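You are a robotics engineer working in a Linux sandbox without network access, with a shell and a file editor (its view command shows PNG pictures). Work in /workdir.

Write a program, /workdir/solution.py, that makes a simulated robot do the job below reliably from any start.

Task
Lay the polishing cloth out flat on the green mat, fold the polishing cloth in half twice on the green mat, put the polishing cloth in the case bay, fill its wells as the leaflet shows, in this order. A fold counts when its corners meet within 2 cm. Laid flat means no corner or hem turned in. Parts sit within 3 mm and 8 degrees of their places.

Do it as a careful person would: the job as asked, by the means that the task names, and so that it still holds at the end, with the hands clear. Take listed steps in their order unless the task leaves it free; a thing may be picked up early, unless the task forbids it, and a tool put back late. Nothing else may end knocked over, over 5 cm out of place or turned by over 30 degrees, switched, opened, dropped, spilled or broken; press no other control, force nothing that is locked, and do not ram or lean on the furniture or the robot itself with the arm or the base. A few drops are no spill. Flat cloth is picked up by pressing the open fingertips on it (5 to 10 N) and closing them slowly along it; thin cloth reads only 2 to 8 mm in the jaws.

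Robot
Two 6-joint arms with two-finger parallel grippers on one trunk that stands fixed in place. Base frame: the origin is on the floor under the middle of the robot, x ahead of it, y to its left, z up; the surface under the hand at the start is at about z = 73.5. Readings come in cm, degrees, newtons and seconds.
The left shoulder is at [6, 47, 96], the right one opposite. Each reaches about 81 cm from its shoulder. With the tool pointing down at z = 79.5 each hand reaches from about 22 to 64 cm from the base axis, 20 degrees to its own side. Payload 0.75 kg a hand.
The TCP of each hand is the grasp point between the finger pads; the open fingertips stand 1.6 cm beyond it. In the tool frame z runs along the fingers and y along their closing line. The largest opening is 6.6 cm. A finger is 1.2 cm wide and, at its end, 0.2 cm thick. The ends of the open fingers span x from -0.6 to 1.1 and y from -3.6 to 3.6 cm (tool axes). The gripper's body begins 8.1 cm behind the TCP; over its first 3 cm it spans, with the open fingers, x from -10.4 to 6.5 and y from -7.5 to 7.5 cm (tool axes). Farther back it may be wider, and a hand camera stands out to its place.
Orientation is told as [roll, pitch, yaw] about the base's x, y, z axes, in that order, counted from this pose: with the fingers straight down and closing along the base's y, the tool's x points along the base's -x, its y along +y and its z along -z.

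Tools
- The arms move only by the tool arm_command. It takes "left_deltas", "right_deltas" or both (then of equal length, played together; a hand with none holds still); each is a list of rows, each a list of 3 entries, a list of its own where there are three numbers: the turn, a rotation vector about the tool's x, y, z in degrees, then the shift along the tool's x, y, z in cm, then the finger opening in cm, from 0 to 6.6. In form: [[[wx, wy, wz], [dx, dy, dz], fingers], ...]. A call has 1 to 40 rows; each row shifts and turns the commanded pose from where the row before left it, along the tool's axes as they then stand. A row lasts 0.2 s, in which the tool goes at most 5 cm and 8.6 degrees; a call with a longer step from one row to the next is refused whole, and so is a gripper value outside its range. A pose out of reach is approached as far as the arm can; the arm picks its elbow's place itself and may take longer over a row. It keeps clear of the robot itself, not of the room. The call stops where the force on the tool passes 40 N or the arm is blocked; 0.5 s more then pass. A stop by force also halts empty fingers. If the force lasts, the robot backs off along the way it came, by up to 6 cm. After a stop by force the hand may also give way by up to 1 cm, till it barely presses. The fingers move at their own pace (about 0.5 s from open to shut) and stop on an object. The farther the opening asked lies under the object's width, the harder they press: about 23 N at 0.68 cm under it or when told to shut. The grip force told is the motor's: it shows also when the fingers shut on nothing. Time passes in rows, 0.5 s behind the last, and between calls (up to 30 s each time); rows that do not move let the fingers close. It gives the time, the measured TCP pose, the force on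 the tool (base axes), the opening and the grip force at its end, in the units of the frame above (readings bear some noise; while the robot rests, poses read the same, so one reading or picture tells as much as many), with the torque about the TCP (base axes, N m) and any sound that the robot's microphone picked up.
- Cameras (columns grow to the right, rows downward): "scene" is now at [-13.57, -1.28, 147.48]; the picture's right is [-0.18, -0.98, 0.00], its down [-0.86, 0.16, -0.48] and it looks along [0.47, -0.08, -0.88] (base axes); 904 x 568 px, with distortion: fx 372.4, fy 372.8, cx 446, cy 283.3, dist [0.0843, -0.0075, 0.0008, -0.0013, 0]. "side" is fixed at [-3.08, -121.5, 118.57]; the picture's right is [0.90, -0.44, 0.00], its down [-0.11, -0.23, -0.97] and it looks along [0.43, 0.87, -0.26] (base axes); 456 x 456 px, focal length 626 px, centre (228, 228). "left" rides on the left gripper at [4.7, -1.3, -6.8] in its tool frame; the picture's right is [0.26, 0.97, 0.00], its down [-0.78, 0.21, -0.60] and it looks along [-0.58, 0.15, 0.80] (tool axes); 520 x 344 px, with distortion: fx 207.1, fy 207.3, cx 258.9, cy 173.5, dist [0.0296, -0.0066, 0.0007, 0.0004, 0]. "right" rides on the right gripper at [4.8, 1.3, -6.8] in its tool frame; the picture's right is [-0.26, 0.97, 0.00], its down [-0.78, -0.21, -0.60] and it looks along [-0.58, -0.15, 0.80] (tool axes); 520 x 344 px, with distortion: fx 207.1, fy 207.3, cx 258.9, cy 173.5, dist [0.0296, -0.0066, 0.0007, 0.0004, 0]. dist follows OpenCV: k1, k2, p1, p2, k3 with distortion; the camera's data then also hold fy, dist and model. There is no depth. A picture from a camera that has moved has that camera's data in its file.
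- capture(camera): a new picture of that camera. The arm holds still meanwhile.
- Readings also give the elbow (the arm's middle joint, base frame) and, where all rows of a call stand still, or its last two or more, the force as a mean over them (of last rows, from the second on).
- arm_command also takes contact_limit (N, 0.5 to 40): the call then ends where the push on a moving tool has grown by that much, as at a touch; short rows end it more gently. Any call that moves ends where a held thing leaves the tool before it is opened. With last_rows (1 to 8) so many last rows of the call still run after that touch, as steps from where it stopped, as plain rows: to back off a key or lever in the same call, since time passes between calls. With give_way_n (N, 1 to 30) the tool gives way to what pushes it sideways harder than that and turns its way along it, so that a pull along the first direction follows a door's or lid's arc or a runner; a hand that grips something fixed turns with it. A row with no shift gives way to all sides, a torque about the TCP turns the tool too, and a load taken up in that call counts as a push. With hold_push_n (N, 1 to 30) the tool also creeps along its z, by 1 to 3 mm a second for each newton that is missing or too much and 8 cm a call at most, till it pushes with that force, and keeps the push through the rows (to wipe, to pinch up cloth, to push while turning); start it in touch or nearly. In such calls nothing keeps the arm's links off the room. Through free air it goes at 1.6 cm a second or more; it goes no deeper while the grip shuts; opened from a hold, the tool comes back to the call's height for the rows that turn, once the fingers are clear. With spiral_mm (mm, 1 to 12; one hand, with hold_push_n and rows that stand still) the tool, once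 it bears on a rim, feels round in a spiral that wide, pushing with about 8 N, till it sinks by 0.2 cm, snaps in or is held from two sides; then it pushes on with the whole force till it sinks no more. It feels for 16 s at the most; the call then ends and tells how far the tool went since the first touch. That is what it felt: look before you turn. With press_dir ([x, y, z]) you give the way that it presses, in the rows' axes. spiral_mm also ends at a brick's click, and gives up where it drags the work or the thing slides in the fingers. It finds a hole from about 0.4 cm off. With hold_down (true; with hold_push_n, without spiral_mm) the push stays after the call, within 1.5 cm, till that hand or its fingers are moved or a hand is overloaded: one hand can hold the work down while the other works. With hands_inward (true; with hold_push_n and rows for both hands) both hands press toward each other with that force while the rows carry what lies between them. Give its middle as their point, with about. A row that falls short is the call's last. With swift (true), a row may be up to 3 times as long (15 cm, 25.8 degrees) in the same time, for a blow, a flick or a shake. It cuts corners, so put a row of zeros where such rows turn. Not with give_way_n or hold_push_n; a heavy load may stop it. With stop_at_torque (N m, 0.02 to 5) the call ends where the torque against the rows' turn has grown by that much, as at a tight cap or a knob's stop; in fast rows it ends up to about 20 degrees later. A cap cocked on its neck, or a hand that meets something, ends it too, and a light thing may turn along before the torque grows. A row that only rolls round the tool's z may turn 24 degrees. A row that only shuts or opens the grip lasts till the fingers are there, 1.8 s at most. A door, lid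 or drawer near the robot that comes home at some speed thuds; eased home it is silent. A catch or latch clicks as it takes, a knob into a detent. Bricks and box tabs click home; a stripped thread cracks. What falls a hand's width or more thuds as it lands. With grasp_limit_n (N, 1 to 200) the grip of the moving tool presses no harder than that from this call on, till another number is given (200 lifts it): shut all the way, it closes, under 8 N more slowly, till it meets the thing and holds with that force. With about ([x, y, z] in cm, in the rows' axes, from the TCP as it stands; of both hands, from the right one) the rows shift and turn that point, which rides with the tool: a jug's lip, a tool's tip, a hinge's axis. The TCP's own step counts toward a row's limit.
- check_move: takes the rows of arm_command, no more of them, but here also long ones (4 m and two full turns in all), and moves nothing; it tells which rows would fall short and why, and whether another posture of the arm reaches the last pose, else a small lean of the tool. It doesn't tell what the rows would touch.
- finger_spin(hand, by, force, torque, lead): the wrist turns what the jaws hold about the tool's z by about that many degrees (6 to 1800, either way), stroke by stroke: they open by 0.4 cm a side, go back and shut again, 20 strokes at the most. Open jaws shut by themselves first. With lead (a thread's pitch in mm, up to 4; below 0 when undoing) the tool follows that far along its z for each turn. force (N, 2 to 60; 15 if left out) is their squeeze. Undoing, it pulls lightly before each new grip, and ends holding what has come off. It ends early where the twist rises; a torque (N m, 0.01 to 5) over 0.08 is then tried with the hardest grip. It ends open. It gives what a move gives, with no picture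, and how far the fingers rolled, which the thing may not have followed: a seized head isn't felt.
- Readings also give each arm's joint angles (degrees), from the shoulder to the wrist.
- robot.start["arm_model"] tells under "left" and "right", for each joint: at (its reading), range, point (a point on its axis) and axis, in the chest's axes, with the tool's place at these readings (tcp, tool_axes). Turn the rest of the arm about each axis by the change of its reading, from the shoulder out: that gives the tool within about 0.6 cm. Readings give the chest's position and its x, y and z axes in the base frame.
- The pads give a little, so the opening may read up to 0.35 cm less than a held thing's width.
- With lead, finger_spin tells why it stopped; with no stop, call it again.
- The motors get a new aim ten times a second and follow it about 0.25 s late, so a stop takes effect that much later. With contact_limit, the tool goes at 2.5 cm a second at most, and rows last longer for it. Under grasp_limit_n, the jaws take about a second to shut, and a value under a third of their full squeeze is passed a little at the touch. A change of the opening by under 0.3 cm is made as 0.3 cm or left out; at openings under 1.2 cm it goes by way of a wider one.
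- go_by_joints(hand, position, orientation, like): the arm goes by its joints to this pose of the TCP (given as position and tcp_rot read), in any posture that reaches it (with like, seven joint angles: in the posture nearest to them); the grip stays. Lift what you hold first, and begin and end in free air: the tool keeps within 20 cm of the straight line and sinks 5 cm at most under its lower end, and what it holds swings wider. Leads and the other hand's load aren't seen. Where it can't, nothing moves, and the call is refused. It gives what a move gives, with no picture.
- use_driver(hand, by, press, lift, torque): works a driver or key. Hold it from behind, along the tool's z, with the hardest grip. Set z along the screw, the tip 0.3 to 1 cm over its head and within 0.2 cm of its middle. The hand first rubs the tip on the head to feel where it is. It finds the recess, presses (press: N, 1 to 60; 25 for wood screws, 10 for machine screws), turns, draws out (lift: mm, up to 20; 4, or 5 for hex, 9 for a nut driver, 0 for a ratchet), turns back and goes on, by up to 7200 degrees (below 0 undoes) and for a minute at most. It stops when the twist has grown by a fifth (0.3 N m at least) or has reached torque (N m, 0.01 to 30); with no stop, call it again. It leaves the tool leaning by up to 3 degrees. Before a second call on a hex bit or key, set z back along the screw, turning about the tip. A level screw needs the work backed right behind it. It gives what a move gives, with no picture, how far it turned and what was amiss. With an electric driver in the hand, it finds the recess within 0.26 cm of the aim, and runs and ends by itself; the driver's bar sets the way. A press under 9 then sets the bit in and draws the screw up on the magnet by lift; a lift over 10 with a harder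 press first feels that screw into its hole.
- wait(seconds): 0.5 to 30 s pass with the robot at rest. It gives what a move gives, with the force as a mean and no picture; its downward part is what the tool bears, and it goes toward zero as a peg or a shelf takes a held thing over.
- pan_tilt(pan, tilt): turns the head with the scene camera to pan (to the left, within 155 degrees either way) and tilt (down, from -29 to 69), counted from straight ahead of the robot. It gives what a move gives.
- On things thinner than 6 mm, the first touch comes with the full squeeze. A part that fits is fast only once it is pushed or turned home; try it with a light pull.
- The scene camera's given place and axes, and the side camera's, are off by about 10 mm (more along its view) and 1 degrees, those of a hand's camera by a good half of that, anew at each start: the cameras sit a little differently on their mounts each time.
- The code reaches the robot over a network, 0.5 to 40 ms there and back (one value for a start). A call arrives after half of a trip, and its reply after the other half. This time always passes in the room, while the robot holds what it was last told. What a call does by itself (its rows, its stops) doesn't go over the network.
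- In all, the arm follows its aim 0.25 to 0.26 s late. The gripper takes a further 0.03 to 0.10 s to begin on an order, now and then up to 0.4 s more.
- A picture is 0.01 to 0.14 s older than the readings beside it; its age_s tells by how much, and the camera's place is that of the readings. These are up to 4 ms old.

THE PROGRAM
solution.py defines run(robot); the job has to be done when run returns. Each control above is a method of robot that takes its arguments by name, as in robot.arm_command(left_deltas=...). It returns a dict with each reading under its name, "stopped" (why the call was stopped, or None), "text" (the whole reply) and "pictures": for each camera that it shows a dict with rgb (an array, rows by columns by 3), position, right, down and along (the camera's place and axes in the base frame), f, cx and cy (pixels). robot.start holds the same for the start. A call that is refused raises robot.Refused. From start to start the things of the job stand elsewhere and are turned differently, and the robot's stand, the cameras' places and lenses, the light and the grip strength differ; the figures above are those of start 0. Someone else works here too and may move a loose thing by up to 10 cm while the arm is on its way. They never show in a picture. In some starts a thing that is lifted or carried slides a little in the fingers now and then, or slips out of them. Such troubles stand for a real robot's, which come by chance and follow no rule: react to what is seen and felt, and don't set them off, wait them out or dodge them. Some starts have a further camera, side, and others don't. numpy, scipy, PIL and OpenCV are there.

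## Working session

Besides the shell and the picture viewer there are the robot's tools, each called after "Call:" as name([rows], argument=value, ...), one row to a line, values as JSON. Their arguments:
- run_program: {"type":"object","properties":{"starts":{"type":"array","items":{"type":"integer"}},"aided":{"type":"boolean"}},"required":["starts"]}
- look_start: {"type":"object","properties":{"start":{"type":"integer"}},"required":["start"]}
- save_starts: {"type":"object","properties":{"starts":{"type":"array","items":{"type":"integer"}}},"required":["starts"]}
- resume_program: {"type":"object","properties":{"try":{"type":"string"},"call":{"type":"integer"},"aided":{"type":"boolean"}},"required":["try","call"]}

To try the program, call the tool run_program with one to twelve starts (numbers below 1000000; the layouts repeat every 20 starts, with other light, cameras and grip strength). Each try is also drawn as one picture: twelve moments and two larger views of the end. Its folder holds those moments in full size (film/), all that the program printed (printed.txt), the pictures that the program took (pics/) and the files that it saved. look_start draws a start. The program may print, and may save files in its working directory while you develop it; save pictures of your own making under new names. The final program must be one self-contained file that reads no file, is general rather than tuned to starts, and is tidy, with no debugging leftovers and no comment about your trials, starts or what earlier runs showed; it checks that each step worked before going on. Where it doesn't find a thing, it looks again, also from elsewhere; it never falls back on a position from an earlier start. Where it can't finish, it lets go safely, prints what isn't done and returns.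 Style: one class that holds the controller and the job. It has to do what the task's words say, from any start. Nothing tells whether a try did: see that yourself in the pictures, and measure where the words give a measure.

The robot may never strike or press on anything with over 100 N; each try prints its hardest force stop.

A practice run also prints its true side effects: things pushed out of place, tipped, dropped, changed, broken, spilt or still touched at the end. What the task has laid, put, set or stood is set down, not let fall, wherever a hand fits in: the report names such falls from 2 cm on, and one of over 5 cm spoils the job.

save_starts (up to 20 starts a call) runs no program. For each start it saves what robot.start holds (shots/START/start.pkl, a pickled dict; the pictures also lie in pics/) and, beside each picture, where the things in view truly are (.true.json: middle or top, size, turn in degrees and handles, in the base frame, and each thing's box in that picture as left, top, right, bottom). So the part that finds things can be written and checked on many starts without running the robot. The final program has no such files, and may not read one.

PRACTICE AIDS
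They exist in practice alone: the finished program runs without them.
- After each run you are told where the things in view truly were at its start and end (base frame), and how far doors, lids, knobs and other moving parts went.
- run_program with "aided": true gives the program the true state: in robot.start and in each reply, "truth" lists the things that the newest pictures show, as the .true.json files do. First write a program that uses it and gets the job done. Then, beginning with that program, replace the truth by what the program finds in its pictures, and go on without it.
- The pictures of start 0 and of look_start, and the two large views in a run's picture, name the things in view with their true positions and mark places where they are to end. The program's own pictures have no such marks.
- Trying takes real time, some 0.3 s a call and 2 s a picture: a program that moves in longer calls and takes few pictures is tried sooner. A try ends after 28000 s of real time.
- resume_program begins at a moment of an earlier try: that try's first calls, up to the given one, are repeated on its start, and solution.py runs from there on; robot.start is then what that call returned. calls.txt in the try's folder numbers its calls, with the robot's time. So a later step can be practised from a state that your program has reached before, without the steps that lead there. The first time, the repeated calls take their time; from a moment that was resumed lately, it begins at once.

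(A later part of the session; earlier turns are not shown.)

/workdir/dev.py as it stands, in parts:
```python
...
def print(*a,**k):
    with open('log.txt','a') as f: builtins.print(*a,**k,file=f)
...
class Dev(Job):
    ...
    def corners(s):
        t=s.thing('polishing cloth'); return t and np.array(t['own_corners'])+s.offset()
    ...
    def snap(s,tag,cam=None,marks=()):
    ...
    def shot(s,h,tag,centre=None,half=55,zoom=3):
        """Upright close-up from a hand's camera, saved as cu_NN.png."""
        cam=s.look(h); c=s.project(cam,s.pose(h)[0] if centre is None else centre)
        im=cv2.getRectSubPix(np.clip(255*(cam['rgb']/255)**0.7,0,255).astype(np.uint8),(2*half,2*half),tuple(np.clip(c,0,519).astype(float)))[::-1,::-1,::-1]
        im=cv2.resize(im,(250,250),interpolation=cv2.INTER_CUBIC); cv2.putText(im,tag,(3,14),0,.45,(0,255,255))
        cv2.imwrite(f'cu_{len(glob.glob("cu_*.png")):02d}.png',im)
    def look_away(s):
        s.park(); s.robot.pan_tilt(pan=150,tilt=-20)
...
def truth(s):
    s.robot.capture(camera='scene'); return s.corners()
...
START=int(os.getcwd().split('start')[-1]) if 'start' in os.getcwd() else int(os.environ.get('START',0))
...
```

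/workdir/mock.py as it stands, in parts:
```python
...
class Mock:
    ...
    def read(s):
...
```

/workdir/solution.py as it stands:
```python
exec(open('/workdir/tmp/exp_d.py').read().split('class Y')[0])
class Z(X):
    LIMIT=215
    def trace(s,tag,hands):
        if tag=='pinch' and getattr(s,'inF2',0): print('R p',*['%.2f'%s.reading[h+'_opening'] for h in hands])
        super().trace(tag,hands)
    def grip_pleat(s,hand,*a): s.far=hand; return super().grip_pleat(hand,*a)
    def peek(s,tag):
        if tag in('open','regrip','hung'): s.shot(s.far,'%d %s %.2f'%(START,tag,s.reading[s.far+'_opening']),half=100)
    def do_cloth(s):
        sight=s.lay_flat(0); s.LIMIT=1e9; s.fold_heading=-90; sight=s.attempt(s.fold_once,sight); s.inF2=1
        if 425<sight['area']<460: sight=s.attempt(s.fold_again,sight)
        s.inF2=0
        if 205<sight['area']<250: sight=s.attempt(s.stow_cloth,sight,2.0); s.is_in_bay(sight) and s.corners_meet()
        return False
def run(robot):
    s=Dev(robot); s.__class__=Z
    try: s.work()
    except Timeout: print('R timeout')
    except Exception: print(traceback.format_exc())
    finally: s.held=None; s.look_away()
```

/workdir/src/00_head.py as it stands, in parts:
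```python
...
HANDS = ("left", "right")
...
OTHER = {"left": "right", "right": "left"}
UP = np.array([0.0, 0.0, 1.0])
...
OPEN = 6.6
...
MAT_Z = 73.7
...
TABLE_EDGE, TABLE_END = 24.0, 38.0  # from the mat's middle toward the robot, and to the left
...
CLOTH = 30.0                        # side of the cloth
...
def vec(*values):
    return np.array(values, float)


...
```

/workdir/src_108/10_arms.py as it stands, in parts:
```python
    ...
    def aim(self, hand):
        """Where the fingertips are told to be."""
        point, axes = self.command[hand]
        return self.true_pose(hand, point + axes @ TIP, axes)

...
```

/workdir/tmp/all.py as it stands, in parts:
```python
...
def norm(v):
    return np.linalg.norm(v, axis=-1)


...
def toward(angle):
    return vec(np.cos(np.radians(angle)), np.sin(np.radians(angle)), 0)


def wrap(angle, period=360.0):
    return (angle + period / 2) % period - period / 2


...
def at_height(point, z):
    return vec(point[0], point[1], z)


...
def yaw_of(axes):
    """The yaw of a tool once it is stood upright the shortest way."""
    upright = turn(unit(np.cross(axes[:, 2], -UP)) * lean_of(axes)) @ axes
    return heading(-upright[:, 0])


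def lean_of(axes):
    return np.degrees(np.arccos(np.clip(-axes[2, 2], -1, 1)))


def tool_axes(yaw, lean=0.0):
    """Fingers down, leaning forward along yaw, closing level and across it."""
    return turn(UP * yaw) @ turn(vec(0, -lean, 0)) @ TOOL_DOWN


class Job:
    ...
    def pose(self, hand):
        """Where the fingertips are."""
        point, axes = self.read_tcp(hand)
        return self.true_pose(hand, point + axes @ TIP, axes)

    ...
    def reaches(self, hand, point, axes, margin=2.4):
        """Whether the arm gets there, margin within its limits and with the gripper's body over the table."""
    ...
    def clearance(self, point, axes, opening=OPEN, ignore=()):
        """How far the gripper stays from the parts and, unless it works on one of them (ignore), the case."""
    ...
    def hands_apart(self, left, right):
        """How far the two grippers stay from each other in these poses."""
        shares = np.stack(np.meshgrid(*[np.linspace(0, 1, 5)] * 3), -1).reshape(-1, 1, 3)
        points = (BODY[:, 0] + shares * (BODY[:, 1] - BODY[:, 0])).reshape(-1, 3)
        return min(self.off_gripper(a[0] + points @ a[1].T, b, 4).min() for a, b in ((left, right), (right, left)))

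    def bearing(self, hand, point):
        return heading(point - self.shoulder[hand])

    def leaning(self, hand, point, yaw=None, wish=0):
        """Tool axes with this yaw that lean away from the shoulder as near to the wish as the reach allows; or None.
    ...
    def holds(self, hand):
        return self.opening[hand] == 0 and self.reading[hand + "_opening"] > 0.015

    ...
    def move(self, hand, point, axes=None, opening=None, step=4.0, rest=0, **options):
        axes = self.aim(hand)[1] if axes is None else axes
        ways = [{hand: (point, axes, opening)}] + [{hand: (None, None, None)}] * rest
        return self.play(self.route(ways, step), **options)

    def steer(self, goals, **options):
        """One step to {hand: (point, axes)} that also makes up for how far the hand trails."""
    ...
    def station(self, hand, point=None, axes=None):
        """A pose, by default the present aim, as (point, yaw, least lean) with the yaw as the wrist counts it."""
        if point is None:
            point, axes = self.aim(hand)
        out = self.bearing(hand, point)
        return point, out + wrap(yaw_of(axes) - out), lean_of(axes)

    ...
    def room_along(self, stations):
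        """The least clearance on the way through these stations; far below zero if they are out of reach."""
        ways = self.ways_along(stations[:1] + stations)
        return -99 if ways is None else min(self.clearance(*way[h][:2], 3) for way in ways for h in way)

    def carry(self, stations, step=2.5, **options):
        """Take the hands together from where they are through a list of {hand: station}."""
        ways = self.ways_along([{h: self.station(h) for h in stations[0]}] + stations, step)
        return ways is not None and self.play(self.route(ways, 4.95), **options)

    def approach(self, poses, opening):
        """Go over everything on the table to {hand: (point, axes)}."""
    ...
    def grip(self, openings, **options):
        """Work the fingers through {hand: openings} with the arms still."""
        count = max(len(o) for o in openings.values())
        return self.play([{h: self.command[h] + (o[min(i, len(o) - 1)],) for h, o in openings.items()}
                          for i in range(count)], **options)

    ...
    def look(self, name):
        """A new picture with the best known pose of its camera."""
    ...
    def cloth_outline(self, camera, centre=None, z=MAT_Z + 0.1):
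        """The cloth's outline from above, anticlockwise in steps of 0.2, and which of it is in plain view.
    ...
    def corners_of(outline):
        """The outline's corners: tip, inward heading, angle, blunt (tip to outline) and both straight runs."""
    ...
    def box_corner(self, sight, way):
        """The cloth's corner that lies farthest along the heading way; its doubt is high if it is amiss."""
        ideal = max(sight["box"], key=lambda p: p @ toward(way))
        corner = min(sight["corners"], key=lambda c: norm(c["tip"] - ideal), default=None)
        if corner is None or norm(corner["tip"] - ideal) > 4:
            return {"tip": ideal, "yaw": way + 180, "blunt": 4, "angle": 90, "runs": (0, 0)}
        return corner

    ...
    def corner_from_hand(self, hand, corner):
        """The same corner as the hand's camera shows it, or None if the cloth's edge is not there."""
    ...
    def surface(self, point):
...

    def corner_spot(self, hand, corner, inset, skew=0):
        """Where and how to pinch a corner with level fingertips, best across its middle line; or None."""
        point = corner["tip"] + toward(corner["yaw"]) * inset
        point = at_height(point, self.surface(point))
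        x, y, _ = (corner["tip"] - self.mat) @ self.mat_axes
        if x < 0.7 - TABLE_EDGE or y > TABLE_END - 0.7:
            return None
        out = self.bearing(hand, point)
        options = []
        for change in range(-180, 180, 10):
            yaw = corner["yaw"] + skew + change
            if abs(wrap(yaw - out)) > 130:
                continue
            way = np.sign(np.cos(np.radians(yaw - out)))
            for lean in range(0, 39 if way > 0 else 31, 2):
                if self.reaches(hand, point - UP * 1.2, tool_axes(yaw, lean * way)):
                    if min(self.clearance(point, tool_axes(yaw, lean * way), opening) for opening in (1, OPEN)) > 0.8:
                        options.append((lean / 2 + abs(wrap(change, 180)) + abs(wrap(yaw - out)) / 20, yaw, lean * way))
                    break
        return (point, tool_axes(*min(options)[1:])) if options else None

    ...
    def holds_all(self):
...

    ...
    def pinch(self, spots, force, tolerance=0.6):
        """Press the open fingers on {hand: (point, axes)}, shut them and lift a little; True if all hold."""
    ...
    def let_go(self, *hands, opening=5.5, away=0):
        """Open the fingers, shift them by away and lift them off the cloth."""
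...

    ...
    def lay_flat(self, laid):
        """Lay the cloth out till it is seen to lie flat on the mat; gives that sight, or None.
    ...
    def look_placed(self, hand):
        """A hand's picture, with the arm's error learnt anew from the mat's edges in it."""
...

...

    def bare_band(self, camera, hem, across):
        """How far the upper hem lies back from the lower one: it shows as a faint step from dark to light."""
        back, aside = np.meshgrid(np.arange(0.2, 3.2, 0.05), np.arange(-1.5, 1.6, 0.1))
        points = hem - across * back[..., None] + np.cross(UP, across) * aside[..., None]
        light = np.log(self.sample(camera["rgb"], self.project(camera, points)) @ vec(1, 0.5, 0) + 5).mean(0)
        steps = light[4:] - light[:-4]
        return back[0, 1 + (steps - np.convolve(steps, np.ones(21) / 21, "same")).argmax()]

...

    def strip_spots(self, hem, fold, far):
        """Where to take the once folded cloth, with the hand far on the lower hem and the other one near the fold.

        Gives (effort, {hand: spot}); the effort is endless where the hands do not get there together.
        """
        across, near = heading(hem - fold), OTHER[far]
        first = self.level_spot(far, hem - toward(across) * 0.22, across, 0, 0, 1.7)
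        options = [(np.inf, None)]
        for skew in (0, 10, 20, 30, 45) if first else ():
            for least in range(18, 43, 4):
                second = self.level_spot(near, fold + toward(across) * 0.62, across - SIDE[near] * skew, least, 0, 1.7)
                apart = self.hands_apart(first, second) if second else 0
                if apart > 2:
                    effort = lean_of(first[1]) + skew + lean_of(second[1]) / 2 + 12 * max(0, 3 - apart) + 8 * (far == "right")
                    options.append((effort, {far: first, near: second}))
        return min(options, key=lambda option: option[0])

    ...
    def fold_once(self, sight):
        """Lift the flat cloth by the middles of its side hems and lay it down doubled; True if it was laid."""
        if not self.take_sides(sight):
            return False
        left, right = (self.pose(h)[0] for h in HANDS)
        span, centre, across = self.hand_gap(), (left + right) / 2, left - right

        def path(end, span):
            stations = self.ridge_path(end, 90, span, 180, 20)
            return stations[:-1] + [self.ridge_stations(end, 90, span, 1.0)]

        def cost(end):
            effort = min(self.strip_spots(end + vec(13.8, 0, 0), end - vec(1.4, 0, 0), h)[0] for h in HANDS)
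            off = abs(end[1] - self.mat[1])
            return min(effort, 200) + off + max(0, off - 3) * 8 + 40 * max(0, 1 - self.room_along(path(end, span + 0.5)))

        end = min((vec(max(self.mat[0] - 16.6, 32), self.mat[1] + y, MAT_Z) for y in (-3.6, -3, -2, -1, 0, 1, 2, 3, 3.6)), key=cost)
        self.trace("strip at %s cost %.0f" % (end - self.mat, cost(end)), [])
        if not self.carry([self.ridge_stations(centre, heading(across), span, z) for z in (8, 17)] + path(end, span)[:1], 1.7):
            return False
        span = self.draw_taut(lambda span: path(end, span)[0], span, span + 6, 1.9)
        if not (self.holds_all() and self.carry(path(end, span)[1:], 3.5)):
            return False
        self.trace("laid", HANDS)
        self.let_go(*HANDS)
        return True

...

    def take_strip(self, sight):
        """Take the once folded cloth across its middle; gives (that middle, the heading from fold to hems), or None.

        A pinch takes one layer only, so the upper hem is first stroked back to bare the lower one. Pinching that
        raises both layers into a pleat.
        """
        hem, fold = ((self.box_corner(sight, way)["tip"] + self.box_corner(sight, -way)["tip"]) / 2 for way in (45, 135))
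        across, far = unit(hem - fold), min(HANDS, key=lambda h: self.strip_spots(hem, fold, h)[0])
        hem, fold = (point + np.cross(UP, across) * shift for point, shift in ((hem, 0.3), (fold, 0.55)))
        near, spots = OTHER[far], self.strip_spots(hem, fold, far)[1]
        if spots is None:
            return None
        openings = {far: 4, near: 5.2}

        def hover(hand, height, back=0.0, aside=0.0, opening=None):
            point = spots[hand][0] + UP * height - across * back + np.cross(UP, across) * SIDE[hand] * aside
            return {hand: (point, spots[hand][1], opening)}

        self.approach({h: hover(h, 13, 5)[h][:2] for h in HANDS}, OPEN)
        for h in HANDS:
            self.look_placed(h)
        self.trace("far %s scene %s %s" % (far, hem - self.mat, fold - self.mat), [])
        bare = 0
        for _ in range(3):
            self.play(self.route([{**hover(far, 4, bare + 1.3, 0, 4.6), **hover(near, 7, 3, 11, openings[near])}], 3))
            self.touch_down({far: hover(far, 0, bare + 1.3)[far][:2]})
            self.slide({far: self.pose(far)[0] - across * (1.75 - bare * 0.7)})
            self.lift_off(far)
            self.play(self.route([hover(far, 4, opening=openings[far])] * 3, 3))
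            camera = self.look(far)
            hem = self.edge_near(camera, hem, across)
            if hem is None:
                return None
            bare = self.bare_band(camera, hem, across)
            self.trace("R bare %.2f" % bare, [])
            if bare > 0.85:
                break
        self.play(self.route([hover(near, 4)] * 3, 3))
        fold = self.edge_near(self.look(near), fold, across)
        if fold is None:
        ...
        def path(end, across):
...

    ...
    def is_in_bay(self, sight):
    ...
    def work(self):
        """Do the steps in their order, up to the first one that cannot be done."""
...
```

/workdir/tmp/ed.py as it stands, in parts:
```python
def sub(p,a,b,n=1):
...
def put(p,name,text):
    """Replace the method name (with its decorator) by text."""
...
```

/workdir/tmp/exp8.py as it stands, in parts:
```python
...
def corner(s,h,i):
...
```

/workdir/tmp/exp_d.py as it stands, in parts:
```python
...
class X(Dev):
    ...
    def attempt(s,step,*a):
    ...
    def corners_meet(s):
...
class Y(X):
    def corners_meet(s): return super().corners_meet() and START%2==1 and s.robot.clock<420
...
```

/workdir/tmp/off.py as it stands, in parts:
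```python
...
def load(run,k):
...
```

```bash
cd /workdir && cp -r src src_111 && cat tmp/ed.py mock.py tmp/off.py rs.sh; sed -n 100,175p src/00_head.py
```

```text
def sub(p,a,b,n=1):
    p={'H':'src/00_head.py','A':'src/10_arms.py','C':'src/20_cams.py','CS':'src/30_cloth_sight.py','CH':'src/40_cloth_hand.py','FL':'src/45_flat.py','FO':'src/50_fold.py','S':'src/60_parts_sight.py','P':'src/70_parts.py','J':'src/90_job.py'}.get(p,p)
    t=open(p).read(); assert t.count(a)==n,(p,a,t.count(a)); open(p,'w').write(t.replace(a,b))
def put(p,name,text):
    """Replace the method name (with its decorator) by text."""
    import re
    p={'H':'src/00_head.py','A':'src/10_arms.py','C':'src/20_cams.py','CS':'src/30_cloth_sight.py','CH':'src/40_cloth_hand.py','FL':'src/45_flat.py','FO':'src/50_fold.py','S':'src/60_parts_sight.py','P':'src/70_parts.py','J':'src/90_job.py'}.get(p,p)
    t=open(p).read(); m=re.search(r'(    @staticmethod\n)?    def %s\(.*?(?=\n\n    (?:def |@|# -)|\Z)'%name,t,re.S); assert m,name
    new=t[:m.start()]+text.strip('\n')+t[m.end():] if text.strip() else t[:m.start()].rstrip('\n')+t[m.end():]
    open(p,'w').write(new.rstrip('\n')+'\n')
"""Smoke-test robot: ideal arms, pictures made from saved scene snapshots. usage: Mock(run, state, [snap indices]); job = mock_job(...)"""
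import pickle,os,numpy as np,cv2
import dev
from dev import *
from builtins import print
class Refused(Exception): pass
class Mock:
    Refused=Refused
    def __init__(s,run,snaps,job):
        s.snaps=[pickle.load(open(f'/workdir/runs/{run}/snap_{k:02d}.pkl','rb')) for k in snaps]; s.i=0; s.job=job
        s.start=pickle.load(open('/workdir/shots/0/start.pkl','rb')); s.cmd={h:job.read_tcp(h) for h in HANDS}; s.op={h:OPEN for h in HANDS}; s.t=0; s.n=0
        s.hand={h:job.camera_of(s.start['pictures'][h]) for h in HANDS}; s.held={h:0.2 for h in HANDS}
    def read(s):
        s.n+=1; r={'clock':round(s.t,1),'stopped':None,'text':'','pictures':{}}
        if s.n>4000: raise RuntimeError('endless')
        for h in HANDS:
            p,R=s.cmd[h]; tip=s.job.true_pose(h,p+R@TIP,R)[0]; d=max(0,MAT_Z+0.1-tip[2]); p=p+UP*d
            o=HANDS[h=='left']; gap=s.cmd[h][0]-s.cmd[o][0]
            if s.op[h]==0==s.op[o] and norm(gap)>28: p=p-unit(gap)*(norm(gap)-28)/2
            r[h+'_position']=p.tolist(); r[h+'_tcp_rot']=rpy(R).tolist(); r[h+'_ft_force']=[0,0,round(12*d,1)]; r[h+'_opening']=max(s.op[h],s.held[h]); r[h+'_grip_force']=0; r[h+'_joint angles']=[0]*7
        return r
    def arm_command(s,**k):
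        for h in HANDS:
            rows=k.get(h+'_deltas',[]); assert len(rows)<=40
            for w,d,o in rows:
                assert norm(np.array(d))<=5.001 and norm(np.array(w))<=8.6 and 0<=o<=6.6,(w,d,o)
                p,R=s.cmd[h]; s.cmd[h]=(p+R@d,R@turn(w))
                if s.op[h]==0 and o>0 and (h=='right' or s.op['right']>0): s.i=min(s.i+1,len(s.snaps)-1)
                s.op[h]=o
        s.t+=1; return s.read()
    def check_move(s,**k): return dict(s.read(),text='all rows reach')
    def pan_tilt(s,**k): return s.read()
    def wait(s,**k): return s.read()
    def capture(s,camera):
        tag,cam,mat,_,c,t=s.snaps[s.i]; J=s.job
        if camera=='scene': k=dict(cam); k=dict(k,at=k['at']-J.head_error[:3],axes=turn(-J.head_error[3:])@k['axes']); rgb=cam['rgb']
        elif camera=='side': raise Refused()
        else:
            r=s.read(); p=np.array(r[camera+'_position']); R=s.cmd[camera][1]; tip=p+R@TIP; k=dict(s.hand[camera],name=camera)
            true=J.mounted(k,J.true_pose(camera,tip,R)); y,x=np.mgrid[:344,:520]
            P=J.on_plane(true,np.c_[x.ravel(),y.ravel()],73.8); rgb=J.sample(cam['rgb'].astype(np.float32),J.project(cam,P).reshape(344,520,2))
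            o,A=J.told_mount[camera]; k=dict(k,at=tip+R@o,axes=R@A)
        L=k['lens']; r=s.read(); r['truth']=[t,{'name':'green mat','top':J.mat.tolist()}] if t else []
        if t and c is not None: r['truth'][0]=dict(t,own_corners=c.tolist())
        r['pictures']={camera:dict(rgb=rgb/J.gains[camera],position=k['at'],right=k['axes'][:,0],down=k['axes'][:,1],along=k['axes'][:,2],f=L[0,0],fy=L[1,1],cx=L[0,2],cy=L[1,2],dist=k['dist'])}
        return r
def mock_job(run,snaps):
    class R: start=pickle.load(open('/workdir/shots/0/start.pkl','rb')); Refused=Refused
    fresh=Dev(R); s=Dev.restore(R,run,snaps[0]); s.__dict__=dict(fresh.__dict__,**s.__dict__); s.let_go_at=[]; s.k=0
    s.robot=Spy(Mock(run,snaps,s)); s.setup=lambda:None; s.calibrate_head=lambda:True; s.calibrate_arm=lambda h:True
    os.makedirs('/workdir/tmp/mock',exist_ok=True); os.chdir('/workdir/tmp/mock'); os.system('rm -f /workdir/tmp/mock/*'); return s
if __name__=='__main__':
    import sys
    run,snaps=sys.argv[1],[int(k) for k in sys.argv[2].split(',')]
    s=mock_job(run,snaps); ns={}; exec(open('/workdir/solution.py').read(),ns); ns['Dev']=lambda robot:s; ns['run'](None)
    log=open('log.txt').read(); print(s.robot.n,'calls;',len(log.splitlines()),'lines'); print(log[log.index('Traceback'):][-900:] if 'Traceback' in log else 'no traceback')
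import sys; sys.path.insert(0,'/workdir')
import os; os.chdir('/workdir/tmp/mock')
from dev import *
from builtins import print
def load(run,k):
    s=Job.__new__(Job); d,n,t=pickle.load(open(f'/workdir/runs/{run}/state_{k:02d}.pkl','rb')); s.__dict__.update(d); s.truth=t
    tag,cam,_,_,c,th=pickle.load(open(f'/workdir/runs/{run}/snap_{k:02d}.pkl','rb')); cam['rgb']=cam['rgb'].astype(np.float32)
    o=s.cloth_outline(cam) or s.cloth_outline(cam,s.bay(),FLOOR_Z+.6)
    return s,o and s.sight_of(o),cam
#!/bin/bash
for d in runs/$1*; do echo "== ${d#runs/} L$((${d##*start}%20))"; grep -E '^R |^\[[0-9]*\] R (neat|stands)|Error' $d/log.txt | sed 's/^\[[0-9]*\] //; s/^R //; s/  */ /g; s/\[ /[/g; s/ lnrf.* top / top /; s/ t=.*//; s/fold_once True/F1/; s/fold_again True/F2/; s/fold_again/F2/; s/stow_cloth/stow/; s/true foot//' | cut -c1-${2:-130} | awk '/^(draw|pull|spread|A[-@]|B[-@]|F1|F2|stow|unfold|flat|neat|stands|part)/{if($0~/^unfold/)printf "\n  "; printf "%s; ",$0; next}{printf "%s; ",$0}'; echo " [stops f$(grep -c 'STOP.*force' $d/log.txt) l$(grep -c 'STOP.*left the' $d/log.txt) s$(grep -c 'short by' $d/log.txt)]"; done
def rotvec(matrix):
    return Rotation.from_matrix(matrix).as_rotvec(degrees=True)


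def heading(v):
    return np.degrees(np.arctan2(v[1], v[0]))


def toward(angle):
    return vec(np.cos(np.radians(angle)), np.sin(np.radians(angle)), 0)


def wrap(angle, period=360.0):
    return (angle + period / 2) % period - period / 2


def above(value, limit, width):
    """A soft test: 0 well under the limit, 1 well over it."""
    return np.clip((value - limit) / width + 0.5, 0, 1)


def at_height(point, z):
    return vec(point[0], point[1], z)


def grid(half_x, half_y, step):
    """Level offsets round the origin."""
    x, y = np.meshgrid(*(np.arange(-half, half + step / 2, step) for half in (half_x, half_y)))
    return np.stack([x.ravel(), y.ravel(), np.zeros(x.size)], -1)


def yaw_of(axes):
    """The yaw of a tool once it is stood upright the shortest way."""
    upright = turn(unit(np.cross(axes[:, 2], -UP)) * lean_of(axes)) @ axes
    return heading(-upright[:, 0])


def lean_of(axes):
    return np.degrees(np.arccos(np.clip(-axes[2, 2], -1, 1)))


def tool_axes(yaw, lean=0.0):
    """Fingers down, leaning forward along yaw, closing level and across it."""
    return turn(UP * yaw) @ turn(vec(0, -lean, 0)) @ TOOL_DOWN


class Job:
    """The controller and the job."""

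    def __init__(self, robot):
        self.robot = robot
        self.reading = robot.start
        self.shoulder = {h: np.add(robot.start["arm_model"][h]["point"][1], robot.start["chest position"])
                         for h in HANDS}
        self.command = {h: self.read_tcp(h) for h in HANDS}
        self.opening = {h: OPEN for h in HANDS}
        self.arm_errors = {h: [] for h in HANDS}
        self.told_mount, self.mount = {}, {}
        for h in HANDS:
            camera = self.camera_of(robot.start["pictures"][h])
            point, axes = self.command[h]
            self.told_mount[h] = (axes.T @ (camera["at"] - point) - TIP, axes.T @ camera["axes"])
            self.mount[h] = self.told_mount[h]
        self.gains = {name: np.ones(3) for name in HANDS + ("scene",)}
        self.head_error, self.gaze, self.glancing = np.zeros(6), None, False
        self.mat, self.mat_axes = None, np.eye(3)
        self.grip_turn = {h: 0 for h in HANDS}
        self.grip_doubt = {h: np.inf for h in HANDS}
        self.let_go_at, self.tried = [], []
        self.line, self.fold_heading, self.lenience = None, 0, 0
        self.held, self.lean = None, 0
        self.case, self.case_axes = None, np.eye(3)
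        self.places = {}
        self.seated = []
        self.done = []
```

```bash
cd /workdir && cat src/20_cams.py | sed -n 1,140p; cat sq.py hp.py
```

```text
    # --------------------------------------------------------------- cameras

    @staticmethod
    def camera_of(picture):
        u, _, v = np.linalg.svd(np.array([picture["right"], picture["down"], picture["along"]], float).T)
        lens = np.array([[picture["f"], 0, picture["cx"]], [0, picture.get("fy", picture["f"]), picture["cy"]],
                         [0, 0, 1.0]])
        return {"at": np.array(picture["position"], float), "axes": u @ v, "lens": lens,
                "dist": np.array(picture.get("dist", np.zeros(5)), float),
                "rgb": np.asarray(picture["rgb"], np.float32)}

    @staticmethod
    def moved(camera, change):
        """The camera shifted and turned by six numbers; it turns about its pivot if it has one."""
        rotation, pivot = turn(change[3:6]), camera.get("pivot", camera["at"])
        return dict(camera, at=pivot + rotation @ (camera["at"] - pivot) + change[:3], axes=rotation @ camera["axes"])

    @staticmethod
    def project(camera, points):
        local = (points - camera["at"]) @ camera["axes"]
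        depth = np.maximum(local[..., 2], 1e-3)
        x, y = local[..., 0] / depth, local[..., 1] / depth
        k1, k2, p1, p2 = camera["dist"][:4]
        r2 = np.minimum(x * x + y * y, 4)
        scale = 1 + k1 * r2 + k2 * r2 * r2
        plane = np.stack([x * scale + 2 * p1 * x * y + p2 * (r2 + 2 * x * x),
                          y * scale + 2 * p2 * x * y + p1 * (r2 + 2 * y * y)], -1)
        return plane * np.diag(camera["lens"])[:2] + camera["lens"][:2, 2]

    @staticmethod
    def on_plane(camera, pixels, z):
        flat = cv2.undistortPoints(np.array(pixels, float).reshape(-1, 1, 2), camera["lens"], camera["dist"])
        rays = np.c_[flat[:, 0], np.ones(len(flat))] @ camera["axes"].T
        return camera["at"] + rays * ((z - camera["at"][2]) / rays[:, 2])[:, None]

    @staticmethod
    def sample(image, pixels):
        pixels = np.clip(pixels, -9, 9999).astype(np.float32)
        return cv2.remap(image, pixels[..., 0], pixels[..., 1], cv2.INTER_LINEAR, borderValue=0)

    @staticmethod
    def chroma(rgb):
        """Log ratios of red and of blue to green."""
        log = np.log(rgb + 4)
        return log[..., 0] - log[..., 1], log[..., 2] - log[..., 1]

    def look(self, name):
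        """A new picture with the best known pose of its camera."""
        camera = self.camera_of(self.robot.capture(camera=name)["pictures"][name])
        camera["rgb"] *= self.gains[name].astype(np.float32)
        camera["name"] = name
        if name == "scene":
            return self.moved(camera, self.head_error)
        offset, axes = self.told_mount[name]
        tool = camera["axes"] @ axes.T
        camera["read"] = (camera["at"] - tool @ offset, tool)
        return self.mounted(camera, self.true_pose(name, *camera["read"]))

    def scene_views(self):
        """Pictures of the table with the hands parked: in the head's usual pose, then, if asked for, in others."""
        self.park()
        for count, change in enumerate(((0, 0), (-20, 5), (20, -5))):
            if count or self.glancing:
                pan, tilt = (self.gaze + change).tolist()
                self.reading, self.glancing = self.robot.pan_tilt(pan=pan, tilt=tilt), count > 0
            yield self.look("scene")

    def mounted(self, camera, pose):
        offset, axes = self.mount[camera["name"]]
        return dict(camera, at=pose[0] + pose[1] @ offset, axes=pose[1] @ axes)

    def pose_behind(self, camera):
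        """The pose of the hand that carries this camera."""
        offset, axes = self.mount[camera["name"]]
        tool = camera["axes"] @ axes.T
        return camera["at"] - tool @ offset, tool

    def edge_hits(self, camera, points, outward, width, strength):
        """Search across model edges, width pixels to each side.

        strength(inside, outside) rates the colours on both sides of a place.
        Gives the best pixels, the edges' normals in the picture and the ratings.
        """
        pixels = self.project(camera, points)
        normals = unit(self.project(camera, points + outward * 1e-2) - pixels)
        steps = np.arange(-width - 2, width + 2.01, 0.25)
        lines = pixels[:, None] + normals[:, None] * steps[None, :, None]
        colours = self.sample(cv2.GaussianBlur(camera["rgb"], (0, 0), 0.7), lines)
        rating = strength(colours[:, :-16], colours[:, 16:]) * (colours.sum(-1).min(1) > 0)[:, None]
        peak = rating * np.abs(colours[:, 11:-5] - colours[:, 5:-11]).sum(-1)
        rows, best = np.arange(len(points)), peak.argmax(1)
        return lines[rows, best + 8], normals, rating[rows, best]

    def fit_camera(self, camera, edges, widths, spread):
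        """Correct a camera's pose on known edges: a list of (points, along, outward, strength).

        spread tells how far each of the six numbers may be off, 0 for none.
        Gives the change, and for each point whether it was seen in its place.
        """
        points, along = (np.concatenate([edge[i] for edge in edges]) for i in (0, 1))
        change, seen = np.zeros(6), np.zeros(len(points), bool)
        for width in widths:
            guess = self.moved(camera, change)
            found = [self.edge_hits(guess, p, out, width, strength) for p, _, out, strength in edges]
            hits, _, rating = (np.concatenate(column) for column in zip(*found))
            good = rating > 0
            if good.sum() < 12:
                return change, np.zeros(len(points), bool)
            tangent = unit(self.project(guess, points + along * 1e-2) - self.project(guess, points))
            across = tangent[:, ::-1] * vec(1, -1)

            def misses(x):
                return ((self.project(self.moved(camera, x), points) - hits) * across).sum(1)

            def costs(x, scale):
                off = misses(x * spread)[good] / max(scale, 0.5)
                return np.r_[np.sign(off) * np.sqrt(np.log1p(off ** 2)), x / 2]

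            for scale in (width / 3, width / 8):
                change = spread * least_squares(costs, change / np.maximum(spread, 1e-9), args=(scale,), max_nfev=15).x
            seen = good & (np.abs(misses(change)) < 1.2)
        return change, seen

    # ----------------------------------------------------------- calibration

    @staticmethod
    def finger_edges(opening):
        """Points on the fingertips' outline as the hand's camera sees it, with tangents and normals."""
        points, along, outward = [], [], []
        for side in (1, -1):
            front, back = vec(0.486, opening / 2, 0), vec(-0.486, opening / 2 - 0.01, -0.02)
            rim = front + vec(0, 0.19, 0)
            for a, b, out in ((front, back, vec(0, -1, 0)), (rim, rim + vec(0.62, 1.27, -3), vec(1, 0, 0.2)),
                              (back, back + vec(-1.09, 0.31, -3), vec(-0.3, -1, 0))):
                mirror = vec(1, side, 1)
                points += [(a + (b - a) * f) * mirror for f in np.linspace(0.15, 0.85, 8)]
                along += [(b - a) * mirror] * 8
                outward += [out * mirror] * 8
        return np.array(points), np.array(along), np.array(outward)

# python3 sq.py cols half RUN:snap ... : enlarged top views round the cloth
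import sys,glob,pickle
from dev import *
cols,half=int(sys.argv[1]),float(sys.argv[2]); ims=[]; N=1560//cols//2*2
for a in sys.argv[3:]:
    r,ks=a.split(':'); d=glob.glob(f'runs/{r}*')[0]
    for k in ks.split(','):
        tag,cam,mat,ax,c,t=pickle.load(open(f'{d}/snap_{int(k):02d}.pkl','rb')); cam['rgb']=cam['rgb'].astype(np.float32)
        j=Job.__new__(Job); j.mat,j.mat_axes=mat,ax; o=j.cloth_outline(cam); o=o[0] if o and np.ptp(o[0],axis=0)[:2].min()>12 and c[0,1]>mat[1]-21 else (mat+vec(5,-32.5,0))[None]; m=(o.max(0)+o.min(0))/2
        res=2*half/N; X=np.stack(np.meshgrid(m[0]+half-np.arange(N)*res,m[1]+half-np.arange(N)*res,[73.9],indexing='ij'),-1)[:,:,0]
        px=j.project(cam,X).astype(np.float32); im=cv2.remap(cam['rgb'],px[...,0],px[...,1],cv2.INTER_CUBIC)
        im=np.clip(im*1.25,0,255).astype(np.uint8)[...,::-1].copy()
        for i,p in enumerate(c):
            q=j.on_plane(cam,j.project(cam,p[None]),73.9)[0]; q=(int((m[1]+half-q[1])/res),int((m[0]+half-q[0])/res)); cv2.circle(im,q,2,(255,0,0),-1); cv2.putText(im,str(i),q,0,.5,(255,255,255))
        cv2.putText(im,'%s #%s %.1f'%(d.split('start')[1],k,norm(c[:,None]-c[None]).max()),(3,14),0,.5,(0,255,255)); ims.append(im)
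ims+=[ims[0]*0]*(-len(ims)%cols); cv2.imwrite('tmp/m.png',np.vstack([np.hstack(ims[i:i+cols]) for i in range(0,len(ims),cols)]))
# python3 hp.py cols RUN:snap:hand[:k] ... : crop (round the fingertips) of the k-th hand picture after that snap
import sys,glob,cv2,numpy as np,re,json
cols=int(sys.argv[1]); ims=[]
for a in sys.argv[2:]:
    r,sn,h,*k=a.split(':'); d=glob.glob(f'runs/{r}*')[0]
    call=[int(re.match(r'\[(\d+)',l).group(1)) for l in open(d+'/log.txt') if 'SNAP %s '%sn in l][0]
    clock=[float(re.search(r't=([\d.]+)',l).group(1)) for l in open(d+'/log.txt') if 'SNAP %s '%sn in l][0]
    fs=sorted(glob.glob(d+'/pics/*.png'),key=lambda f:int(f.split('/')[-1].split('_')[0]))
    caps=[l for l in open(d+'/calls.txt') if 'capture' in l]
    n=sum(int(l.split()[0].strip(':'))<=call for l in caps)
    fs=[f for f in fs if not f.split('/')[-1].startswith('000')][n:]
    f=[f for f in fs if f.endswith({'l':'left','r':'right'}[h]+'.png')][int(k[0]) if k else 0]
    im=cv2.imread(f)[::-1,::-1][150:344,140:380]; im=(255*(im/255)**0.75).astype(np.uint8)
    im=cv2.resize(im,None,fx=1.5,fy=1.5,interpolation=cv2.INTER_CUBIC); cv2.putText(im,a[-12:],(3,14),0,.5,(0,255,255)); ims.append(im)
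ims+=[ims[0]*0]*(-len(ims)%cols); cv2.imwrite('tmp/m.png',np.vstack([np.hstack(ims[i:i+cols]) for i in range(0,len(ims),cols)]))
```

```bash
cd /workdir && cat > tmp/e1.py <<'E'
exec(open('tmp/ed.py').read())
put('CH','corner_spot','''
    def corner_options(self, hand, corner, inset, skew=0, tilts=(0,), margin=2.4):
        """The ways to pinch a corner with level fingertips, best across its middle line: a list of (cost, spot).

        Each of the tilts is a lean beyond what the reach needs.
        """
        point = corner["tip"] + toward(corner["yaw"]) * inset
        point = at_height(point, self.surface(point))
        x, y, _ = (corner["tip"] - self.mat) @ self.mat_axes
        if x < 0.7 - TABLE_EDGE or y > TABLE_END - 0.7:
            return []
        out, options = self.bearing(hand, point), []
        for change in range(-180, 180, 10):
            yaw = corner["yaw"] + skew + change
            if abs(wrap(yaw - out)) > 130:
                continue
            way = np.sign(np.cos(np.radians(yaw - out)))
            leans = range(0, 39 if way > 0 else 31, 2)
            least = next((lean for lean in leans if self.reaches(hand, point - UP * 1.2, tool_axes(yaw, lean * way), margin)), 99)
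            for lean in filter(leans.__contains__, np.add(tilts, least)):
                axes = tool_axes(yaw, lean * way)
                if min(self.clearance(point, axes, opening) for opening in (1, OPEN)) > 0.8:
                    options.append((lean / 2 + abs(wrap(change, 180)) + abs(wrap(yaw - out)) / 20, (point, axes)))
        return sorted(options, key=lambda option: option[0])

    def corner_spot(self, hand, corner, inset, skew=0):
        """The best of those ways as (point, axes), or None."""
        return next((spot for _, spot in self.corner_options(hand, corner, inset, skew)), None)
''')
E
python3 tmp/e1.py; cat > tmp/p1.py <<'E'
exec(open('/workdir/tmp/off.py').read())
import time
def end_spots(s,corners,far):
    near=OTHER[far]
    A=s.corner_options(far,corners[0],0.9,0,(0,8,16),1.7); B=s.corner_options(near,corners[1],1.1,0,(0,8,16,24,32),1.7)
    pairs=sorted(((a[0]*2+b[0]/2,a[1],b[1]) for a in A for b in B),key=lambda o:o[0])
    return next((p for p in pairs[:150] if s.hands_apart(p[1],p[2])>2.2),None)
seen=set()
for d in sorted(glob.glob('/workdir/runs/1[01]*')):
    r=d.split('/')[-1]; L=int(r.split('start')[1])%20
    if L in seen or not os.path.exists(d+'/state_01.pkl') or r<'107': continue
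    s,_,_=load(r,1); seen.add(L); out=[]; t=time.time()
    m=np.array([t for t in s.truth if t['name']=='green mat'][0]['top'])
    for far in HANDS:
      for dy in (3.4,0):
        xf=max(s.mat[0]-17.6,31); y=s.mat[1]+dy-15.1
        p=end_spots(s,[{'tip':vec(xf+15.1,y,MAT_Z),'yaw':135},{'tip':vec(xf,y,MAT_Z),'yaw':45}],far)
        out.append('%s %.0f: '%(far[0],dy)+('-'.ljust(22) if p is None else 'c%3.0f %4.0f/%2.0f %4.0f/%2.0f'%(p[0],yaw_of(p[1][1]),lean_of(p[1][1]),yaw_of(p[2][1]),lean_of(p[2][1]))))
    print('L%-2d'%L,m[:2],(s.mat-m)[:2].round(1),' | '.join(out),'%.1fs'%(time.time()-t))
E
python3 tmp/p1.py | sort -t'[' -k2
```

```text
L8  [46.  1.] [-2.7  0.6] l 3: -                      | l 0: -                      | r 3: c 48  -45/ 0  165/22 | r 0: c 54  -45/ 0  -25/38 1.4s
L17 [46.  6.] [ 0.9 -0.7] l 3: c 52  -55/18   35/32 | l 0: -                      | r 3: c 25  -45/ 0 -155/16 | r 0: -                      1.9s
L3  [46.  6.] [ 1.8 -0.3] l 3: c 47  -55/18   45/32 | l 0: c 54  -55/26   45/32 | r 3: c 25  -45/ 0 -155/16 | r 0: c 37  -45/ 0 -175/20 2.0s
L6  [46.  6.] [0.6 0.1] l 3: c 47  -55/18   45/32 | l 0: -                      | r 3: c 25  -45/ 0 -155/16 | r 0: -                      2.1s
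L9  [46.  6.] [0.6 0.2] l 3: c 53  -45/18  175/24 | l 0: c 91  -55/26  -25/32 | r 3: -                      | r 0: -                      1.8s
L2  [46. 11.] [-0.9  1.2] l 3: c 37  -55/ 8   45/32 | l 0: c 51  -45/16  175/24 | r 3: c 91  115/32 -155/ 0 | r 0: c 56  125/14 -155/ 8 2.1s
L10 [46. 11.] [2.  2.3] l 3: c 23  -45/ 4   25/32 | l 0: c 49  -55/20   45/32 | r 3: c 78  115/14   25/24 | r 0: c 84  105/ 0   25/24 2.0s
L14 [46. 16.] [-0.2  0.8] l 3: c  9  -45/ 0   45/32 | l 0: c 31  -45/ 6   15/32 | r 3: c130   95/28   25/24 | r 0: c109  105/20 -165/24 1.9s
L18 [51.  1.] [ 1.7 -0.7] l 3: -                      | l 0: -                      | r 3: c 43  -45/ 0   -5/32 | r 0: c 53  -45/ 0  -25/34 1.4s
L4  [51.  1.] [1.6 1.5] l 3: c 77  -55/38   25/32 | l 0: -                      | r 3: c 42  -45/ 0  175/22 | r 0: c 49  -45/ 0  -15/38 1.5s
L19 [51.  1.] [1.7 0.8] l 3: c 66  -55/38   45/32 | l 0: -                      | r 3: c 43  -45/ 0   -5/32 | r 0: c 52  -45/ 0  -25/32 1.3s
L16 [51.  6.] [ 0.  -0.1] l 3: c 53  -55/24   45/32 | l 0: c 62  -55/34   45/32 | r 3: -                      | r 0: c 41  -45/ 0  175/18 1.7s
L0  [51.  6.] [2.7 0.2] l 3: c 51  -55/22   45/32 | l 0: c110  -65/34   -5/32 | r 3: c 62  -55/18 -155/ 8 | r 0: c 44  -45/ 0   -5/36 1.9s
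L7  [51. -4.] [-2.2  1.4] l 3: -                      | l 0: -                      | r 3: c 56  -45/ 0  -55/30 | r 0: -                      1.3s
L11 [51. 11.] [-0.1  1.1] l 3: c 43  -55/14   45/32 | l 0: c 51  -55/22   45/32 | r 3: c104  105/22   25/16 | r 0: -                      2.0s
L12 [51. 11.] [-0.4  1.1] l 3: c 41  -55/12   45/32 | l 0: c 49  -55/20   45/32 | r 3: c108  105/26   25/16 | r 0: -                      2.0s
L13 [51. 11.] [1.1 0.5] l 3: c 41  -55/12   45/32 | l 0: -                      | r 3: c108  105/26   25/16 | r 0: -                      2.0s
L1  [51. 16.] [1.7 0.6] l 3: c 11  -45/ 2   45/34 | l 0: c 37  -45/ 8 -175/24 | r 3: c155   85/32   25/32 | r 0: c129   95/26   25/24 1.9s
L5  [56. 16.] [-0.6  0. ] l 3: c 44  -55/14   45/32 | l 0: c 49  -55/20   45/32 | r 3: -                      | r 0: -                      1.8s
```

```bash
cd /workdir && cat > tmp/e2.py <<'E'
exec(open('tmp/ed.py').read())
put('FO','bare_band',''); put('FO','grip_pleat','')
put('FO','strip_spots','''
    def strip_spots(self, hems, fold):
        """How to pinch the two corners at one end of the once folded cloth: (effort, the hand at the hems, {hand: spot}).

        The effort is endless where the hands do not get there together.
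        """
        pairs = []
        for far, near in permutations(HANDS):
            firsts = [o for o in self.corner_options(far, hems, self.INSET, 0, (0, 8), 1.7) if o[0] < 42]
            seconds = self.corner_options(near, fold, INSET, 0, (0, 8, 16, 24, 32), 1.7) if firsts else []
            reach = norm((at_height(hems["tip"], 0) + vec(0, self.mat[1] - 2 - hems["tip"][1], 0) - self.shoulder[far])[:2])
            pairs += [(2 * a[0] + b[0] / 2 + 6 * max(0, reach - 60), far, {far: a[1], near: b[1]}) for a, b in product(firsts, seconds)]
        pairs.sort(key=lambda pair: pair[0])
        return next((pair for pair in pairs if self.hands_apart(*pair[2].values()) > 2.2), (np.inf, None, None))

    INSET, TWIST, OVER = 0.9, 0, 0.0
''')
sub('FO','''            effort = min(self.strip_spots(end + vec(13.8, 0, 0), end - vec(1.4, 0, 0), h)[0] for h in HANDS)
            off = abs(end[1] - self.mat[1])
            return min(effort, 200) + off + max(0, off - 3) * 8 + 40 * max(0, 1 - self.room_along(path(end, span + 0.5)))
''','''            effort = self.strip_spots(*({"tip": end + vec(x, -CLOTH / 2, 0), "yaw": yaw} for x, yaw in ((13.8, 135), (-1.4, 45))))[0]
            return min(effort, 200) + 2 * (end[1] - self.mat[1]) + 40 * max(0, 1 - self.room_along(path(end, span + 0.5)))
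''')
sub('FO','for y in (-3.6, -3, -2, -1, 0, 1, 2, 3, 3.6))','for y in (0, 1.5, 3))')
put('FO','take_strip','''
    def take_strip(self, sight):
        """Pinch both corners at the right end of the once folded cloth; gives the hand at the hems, or None.

        Only close to their tips does a pinch take both hems, and the opening tells whether it has.
        """
        hems, fold = (self.box_corner(sight, way) for way in (-45, -135))
        _, far, spots = self.strip_spots(hems, fold)
        if far is None:
            return None
        corners, insets = {far: hems, OTHER[far]: fold}, {far: self.INSET, OTHER[far]: INSET}
        self.trace("R far %s %s" % (far[0], ["%.0f/%.0f" % (yaw_of(a), lean_of(a)) for _, a in spots.values()]), [])
        for _ in range(4):
            self.approach({h: (spots[h][0] + UP * 4.5, spots[h][1]) for h in corners}, OPEN)
            for h in corners:
                corners[h] = self.corner_from_hand(h, corners[h]) or corners[h]
                spots[h] = at_height(corners[h]["tip"] + toward(corners[h]["yaw"]) * insets[h], MAT_Z), spots[h][1]
            self.seen_corners = corners
            self.approach({h: (spots[h][0] + UP * 4, spots[h][1]) for h in corners}, 4.6)
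            self.pinch({h: spots[h] for h in corners}, 14, 0.25)
            if self.holds(far) and not self.holds_both(far):
                self.move(far, spots[far][0] + UP * 0.8, step=1)
                self.let_go(far, opening=3.6)
                insets[far] = max(0.4, insets[far] - 0.3)
            corners = {h: corners[h] for h in corners if not self.holds(h)}
            if not corners:
                return far
        return None

    def holds_both(self, hand):
        return self.reading[hand + "_opening"] > 0.22
''')
put('FO','fold_again','''
    def tail_corners(self, camera, told):
        """The corners that a camera shows near those told as {hand: corner}; the told ones where it shows none."""
        found = {}
        for h, corner in told.items():
            def unlike(other):
                return norm((other["tip"] - corner["tip"]) * vec(1, 0.5, 0)) / 3 + abs(wrap(other["yaw"] - corner["yaw"])) / 40

            outline = self.cloth_outline(camera, corner["tip"])
            found[h] = min(self.corners_of(outline) if outline else [], key=unlike, default=corner)
            found[h] = found[h] if unlike(found[h]) < 1.5 else corner
            self.trace("tail %s %s %s %.1f a%.0f b%.1f" % (camera["name"], h, found[h]["tip"] - self.mat, unlike(found[h]), found[h].get("angle", 0), found[h].get("blunt", 0)), [])
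        return found

    def fold_again(self, sight):
        """Lift the right end of the once folded cloth, draw the rest within reach and lay that end on the other."""
        far = self.take_strip(sight)
        if far is None:
            return False
        near, held = OTHER[far], {h: self.station(h) for h in HANDS}
        inward, insets = {far: -135, near: -45}, {far: self.INSET, near: INSET}
        left = toward(90)

        def stations(points, back, height, twists):
            return {h: (at_height(points[h] - left * back, MAT_Z + height), held[h][1] + twists[h], held[h][2] * (h == near)) for h in HANDS}

        def effort(y, twists):
            points = {h: vec(held[h][0][0], y - 0.7, 0) for h in HANDS}
            poses = {h: (s[0], self.leaning(h, s[0] - UP, *s[1:])) for h, s in stations(points, 0, 1, twists).items()}
            if any(axes is None for _, axes in poses.values()) or self.hands_apart(*poses.values()) < 1.5:
                return np.inf
            return (lean_of(poses[far][1]) + max(0, lean_of(poses[near][1]) - 32) * 2 + 6 * max(0, self.mat[1] - 1 - y) + (y - self.mat[1]) / 2
                    + abs(twists[far] - self.TWIST) + abs(twists[near] + self.TWIST) / 5)

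        twists = [{far: a, near: b} for a in (-90, -60, -30, 0, 30, 60, 90) if abs(a - self.TWIST) < 61 for b in (-90, -45, 0, 45)]
        tail, twists = min(product(self.mat[1] + np.arange(-3, 12, 2), twists), key=lambda option: effort(*option))
        self.trace("R tail %.0f twists %s %s effort %.0f" % (tail - self.mat[1], twists[far], twists[near], effort(tail, twists)), [])
        points, unturned = {h: vec(held[h][0][0], tail, 0) for h in HANDS}, dict.fromkeys(HANDS, 0)
        lifted = {h: (point + UP * 9 + left * 2, yaw, lean) for h, (point, yaw, lean) in held.items()}
        if not (self.carry([lifted, stations(points, 19, 19, unturned)], 2) and self.holds_all()):
            return False
        told = {h: {"tip": at_height(points[h] - toward(inward[h]) * vec(1, 0, 0) * insets[h], MAT_Z), "yaw": inward[h]} for h in HANDS}
        corners = self.tail_corners(self.look("scene"), told)
        self.peek("hung")
        extra = corners[far]["tip"][1] - tail
        if extra > 1:
            self.carry([stations(points, 19 + extra, 19, unturned)], 1.5)
            corners = self.tail_corners(self.look("scene"), told)
        points = {h: corners[h]["tip"] + toward(inward[h]) * insets[h] + left * self.OVER for h in HANDS}
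        half = {h: twist / 2 for h, twist in twists.items()}
        if not (self.carry([stations(points, 15, 13, half), stations(points, 9, 7, twists), stations(points, 5, 4.2, twists)], 2) and self.holds_all()):
            return False
        self.grip({h: [0] for h in HANDS})
        corners.update(self.tail_corners(self.look_placed(far), {far: corners[far]}))
        self.peek("over")
        points = {h: corners[h]["tip"] + toward(inward[h]) * insets[h] + left * self.OVER for h in HANDS}
        if not self.carry([stations(points, 2, 2.2, twists)], 1.5):
            return False
        for back, height in ((0.8, 1.6), (0, 1.2), (0, 0.9)):
            self.steer({h: (point, self.leaning(h, point, yaw, lean)) for h, (point, yaw, lean) in stations(points, back, height, twists).items()})
        self.trace("laid off %s" % [(self.pose(h)[0] - points[h]).round(2) for h in (far, near)], HANDS)
        self.peek("laid")
        self.let_go(*HANDS, opening=2.4)
        self.peek("free")
        return True
''')
E
python3 tmp/e2.py
cat > tmp/exp_h.py <<'E'
exec(open('/workdir/tmp/exp_d.py').read().split('class Y')[0])
VAR={}
class Z(X):
    LIMIT=215
    def pairs(s):
        c=truth(s); return None if c is None else (c-s.mat)[s.order]
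    def trace(s,tag,hands):
        if tag=='pinch' and getattr(s,'inF2',0): print('R p',*['%.2f'%s.reading[h+'_opening'] for h in hands])
        super().trace(tag,hands)
    def holds_both(s,hand):
        s.far=hand; s.grip({hand:[0]}); op=s.reading[hand+'_opening']; s.shot(hand,'%d pinch %.2f'%(START,op),half=80)
        s.move(hand,s.aim(hand)[0]+UP*1.5+vec(0,1,0),step=1,rest=1); c=s.pairs(); p=s.pose(hand)[0]-s.mat
        ok=c is None or (c[:2,2].min()>p[2]-1.6 and norm(c[:2]-p).max()<2.6)
        print('R both',ok,'%.2f'%op); print('held',None if c is None else (c[:2]-p).round(1).tolist()); return ok
    def peek(s,tag):
        if tag in('hung','over','laid','free'):
            s.shot(s.far,'%d %s %.2f'%(START,tag,s.reading[s.far+'_opening']),half=80 if tag!='over' else 170); c=s.pairs()
            print('TRUE',tag,None if c is None else c.round(2).tolist(),(s.pose(s.far)[0]-s.mat).round(2))
            if tag in('hung','laid'): s.snap(tag)
    def do_cloth(s):
        s.INSET,s.TWIST=VAR.get(START,(0.9,0))
        sight=s.lay_flat(0); s.LIMIT=1e9; s.fold_heading=-90; sight=s.attempt(s.fold_once,sight); s.inF2=1
        c=s.corners(); o=np.argsort(c[:,1]); s.order=np.r_[o[:2][np.argsort(c[o[:2],2])],o[2:][np.argsort(c[o[2:],2])]]; print('TRUE strip',(c-s.mat)[s.order].round(2).tolist())
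        print('R var',s.INSET,s.TWIST)
        if 415<sight['area']<465: sight=s.attempt(s.fold_again,sight); print('TRUE end',(s.corners()-s.mat)[s.order].round(2).tolist())
        s.inF2=0
        if 200<sight['area']<260: sight=s.attempt(s.stow_cloth,sight,2.0); print('TRUE bay',(s.corners()-s.mat)[s.order].round(2).tolist()); s.is_in_bay(sight) and s.corners_meet()
        return False
def run(robot):
    s=Dev(robot); s.__class__=Z
    try: s.work()
    except Timeout: print('R timeout')
    except Exception: print(traceback.format_exc())
    finally: s.held=None; s.look_away()
for i,k in enumerate([720,722,724,726,727,730,731,733,736,737,738,739]): VAR[k]=((0.6,0.9,1.2,0.9)[i%4],(0,60,-60)[i%3])
E
cp tmp/exp_h.py solution.py; time START=722 python3 mock.py 111_start702 4,5,5,5,5,5; grep -E '^R |tail|strip at|laid' tmp/mock/log.txt | cut -c1-220
```

```text
133 calls; 54 lines
no traceback
R flat@3 a867 lnrf [29.6 28.8 29.4 29.6] diag [41. 42.] z [0.4 0.1 0.2 0.5] top 0.5 over -2.2 #0
[23] strip at [-11.29   3.     0.  ] cost 49 t=19
[32] laid t=28 | l at [-11.2  16.3   1.2] lag [-0.   0.5 -0.2] yaw -90 lean 1 F [0, 0, 0] op 0.2 gf 0 | r at [-11.2 -10.1   1.8] lag [-0.  -0.7 -0.8] yaw 90 lean 1 F [0, 0, 0] op 0.2 gf 0
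R fold_once True 0.20/0.20 a443 [15.4 30. ]  @31 #1
R var 0.9 60
R p 0.20 0.20
R both False 0.20
R p 0.20
R both False 0.20
R p 0.20
R both False 0.20
R p 0.20
R both False 0.20
R fold_again False 0.20 a443 [15.4 30. ]  @112 #2
real	0m6.619s
user	0m7.481s
sys	0m0.209s
```

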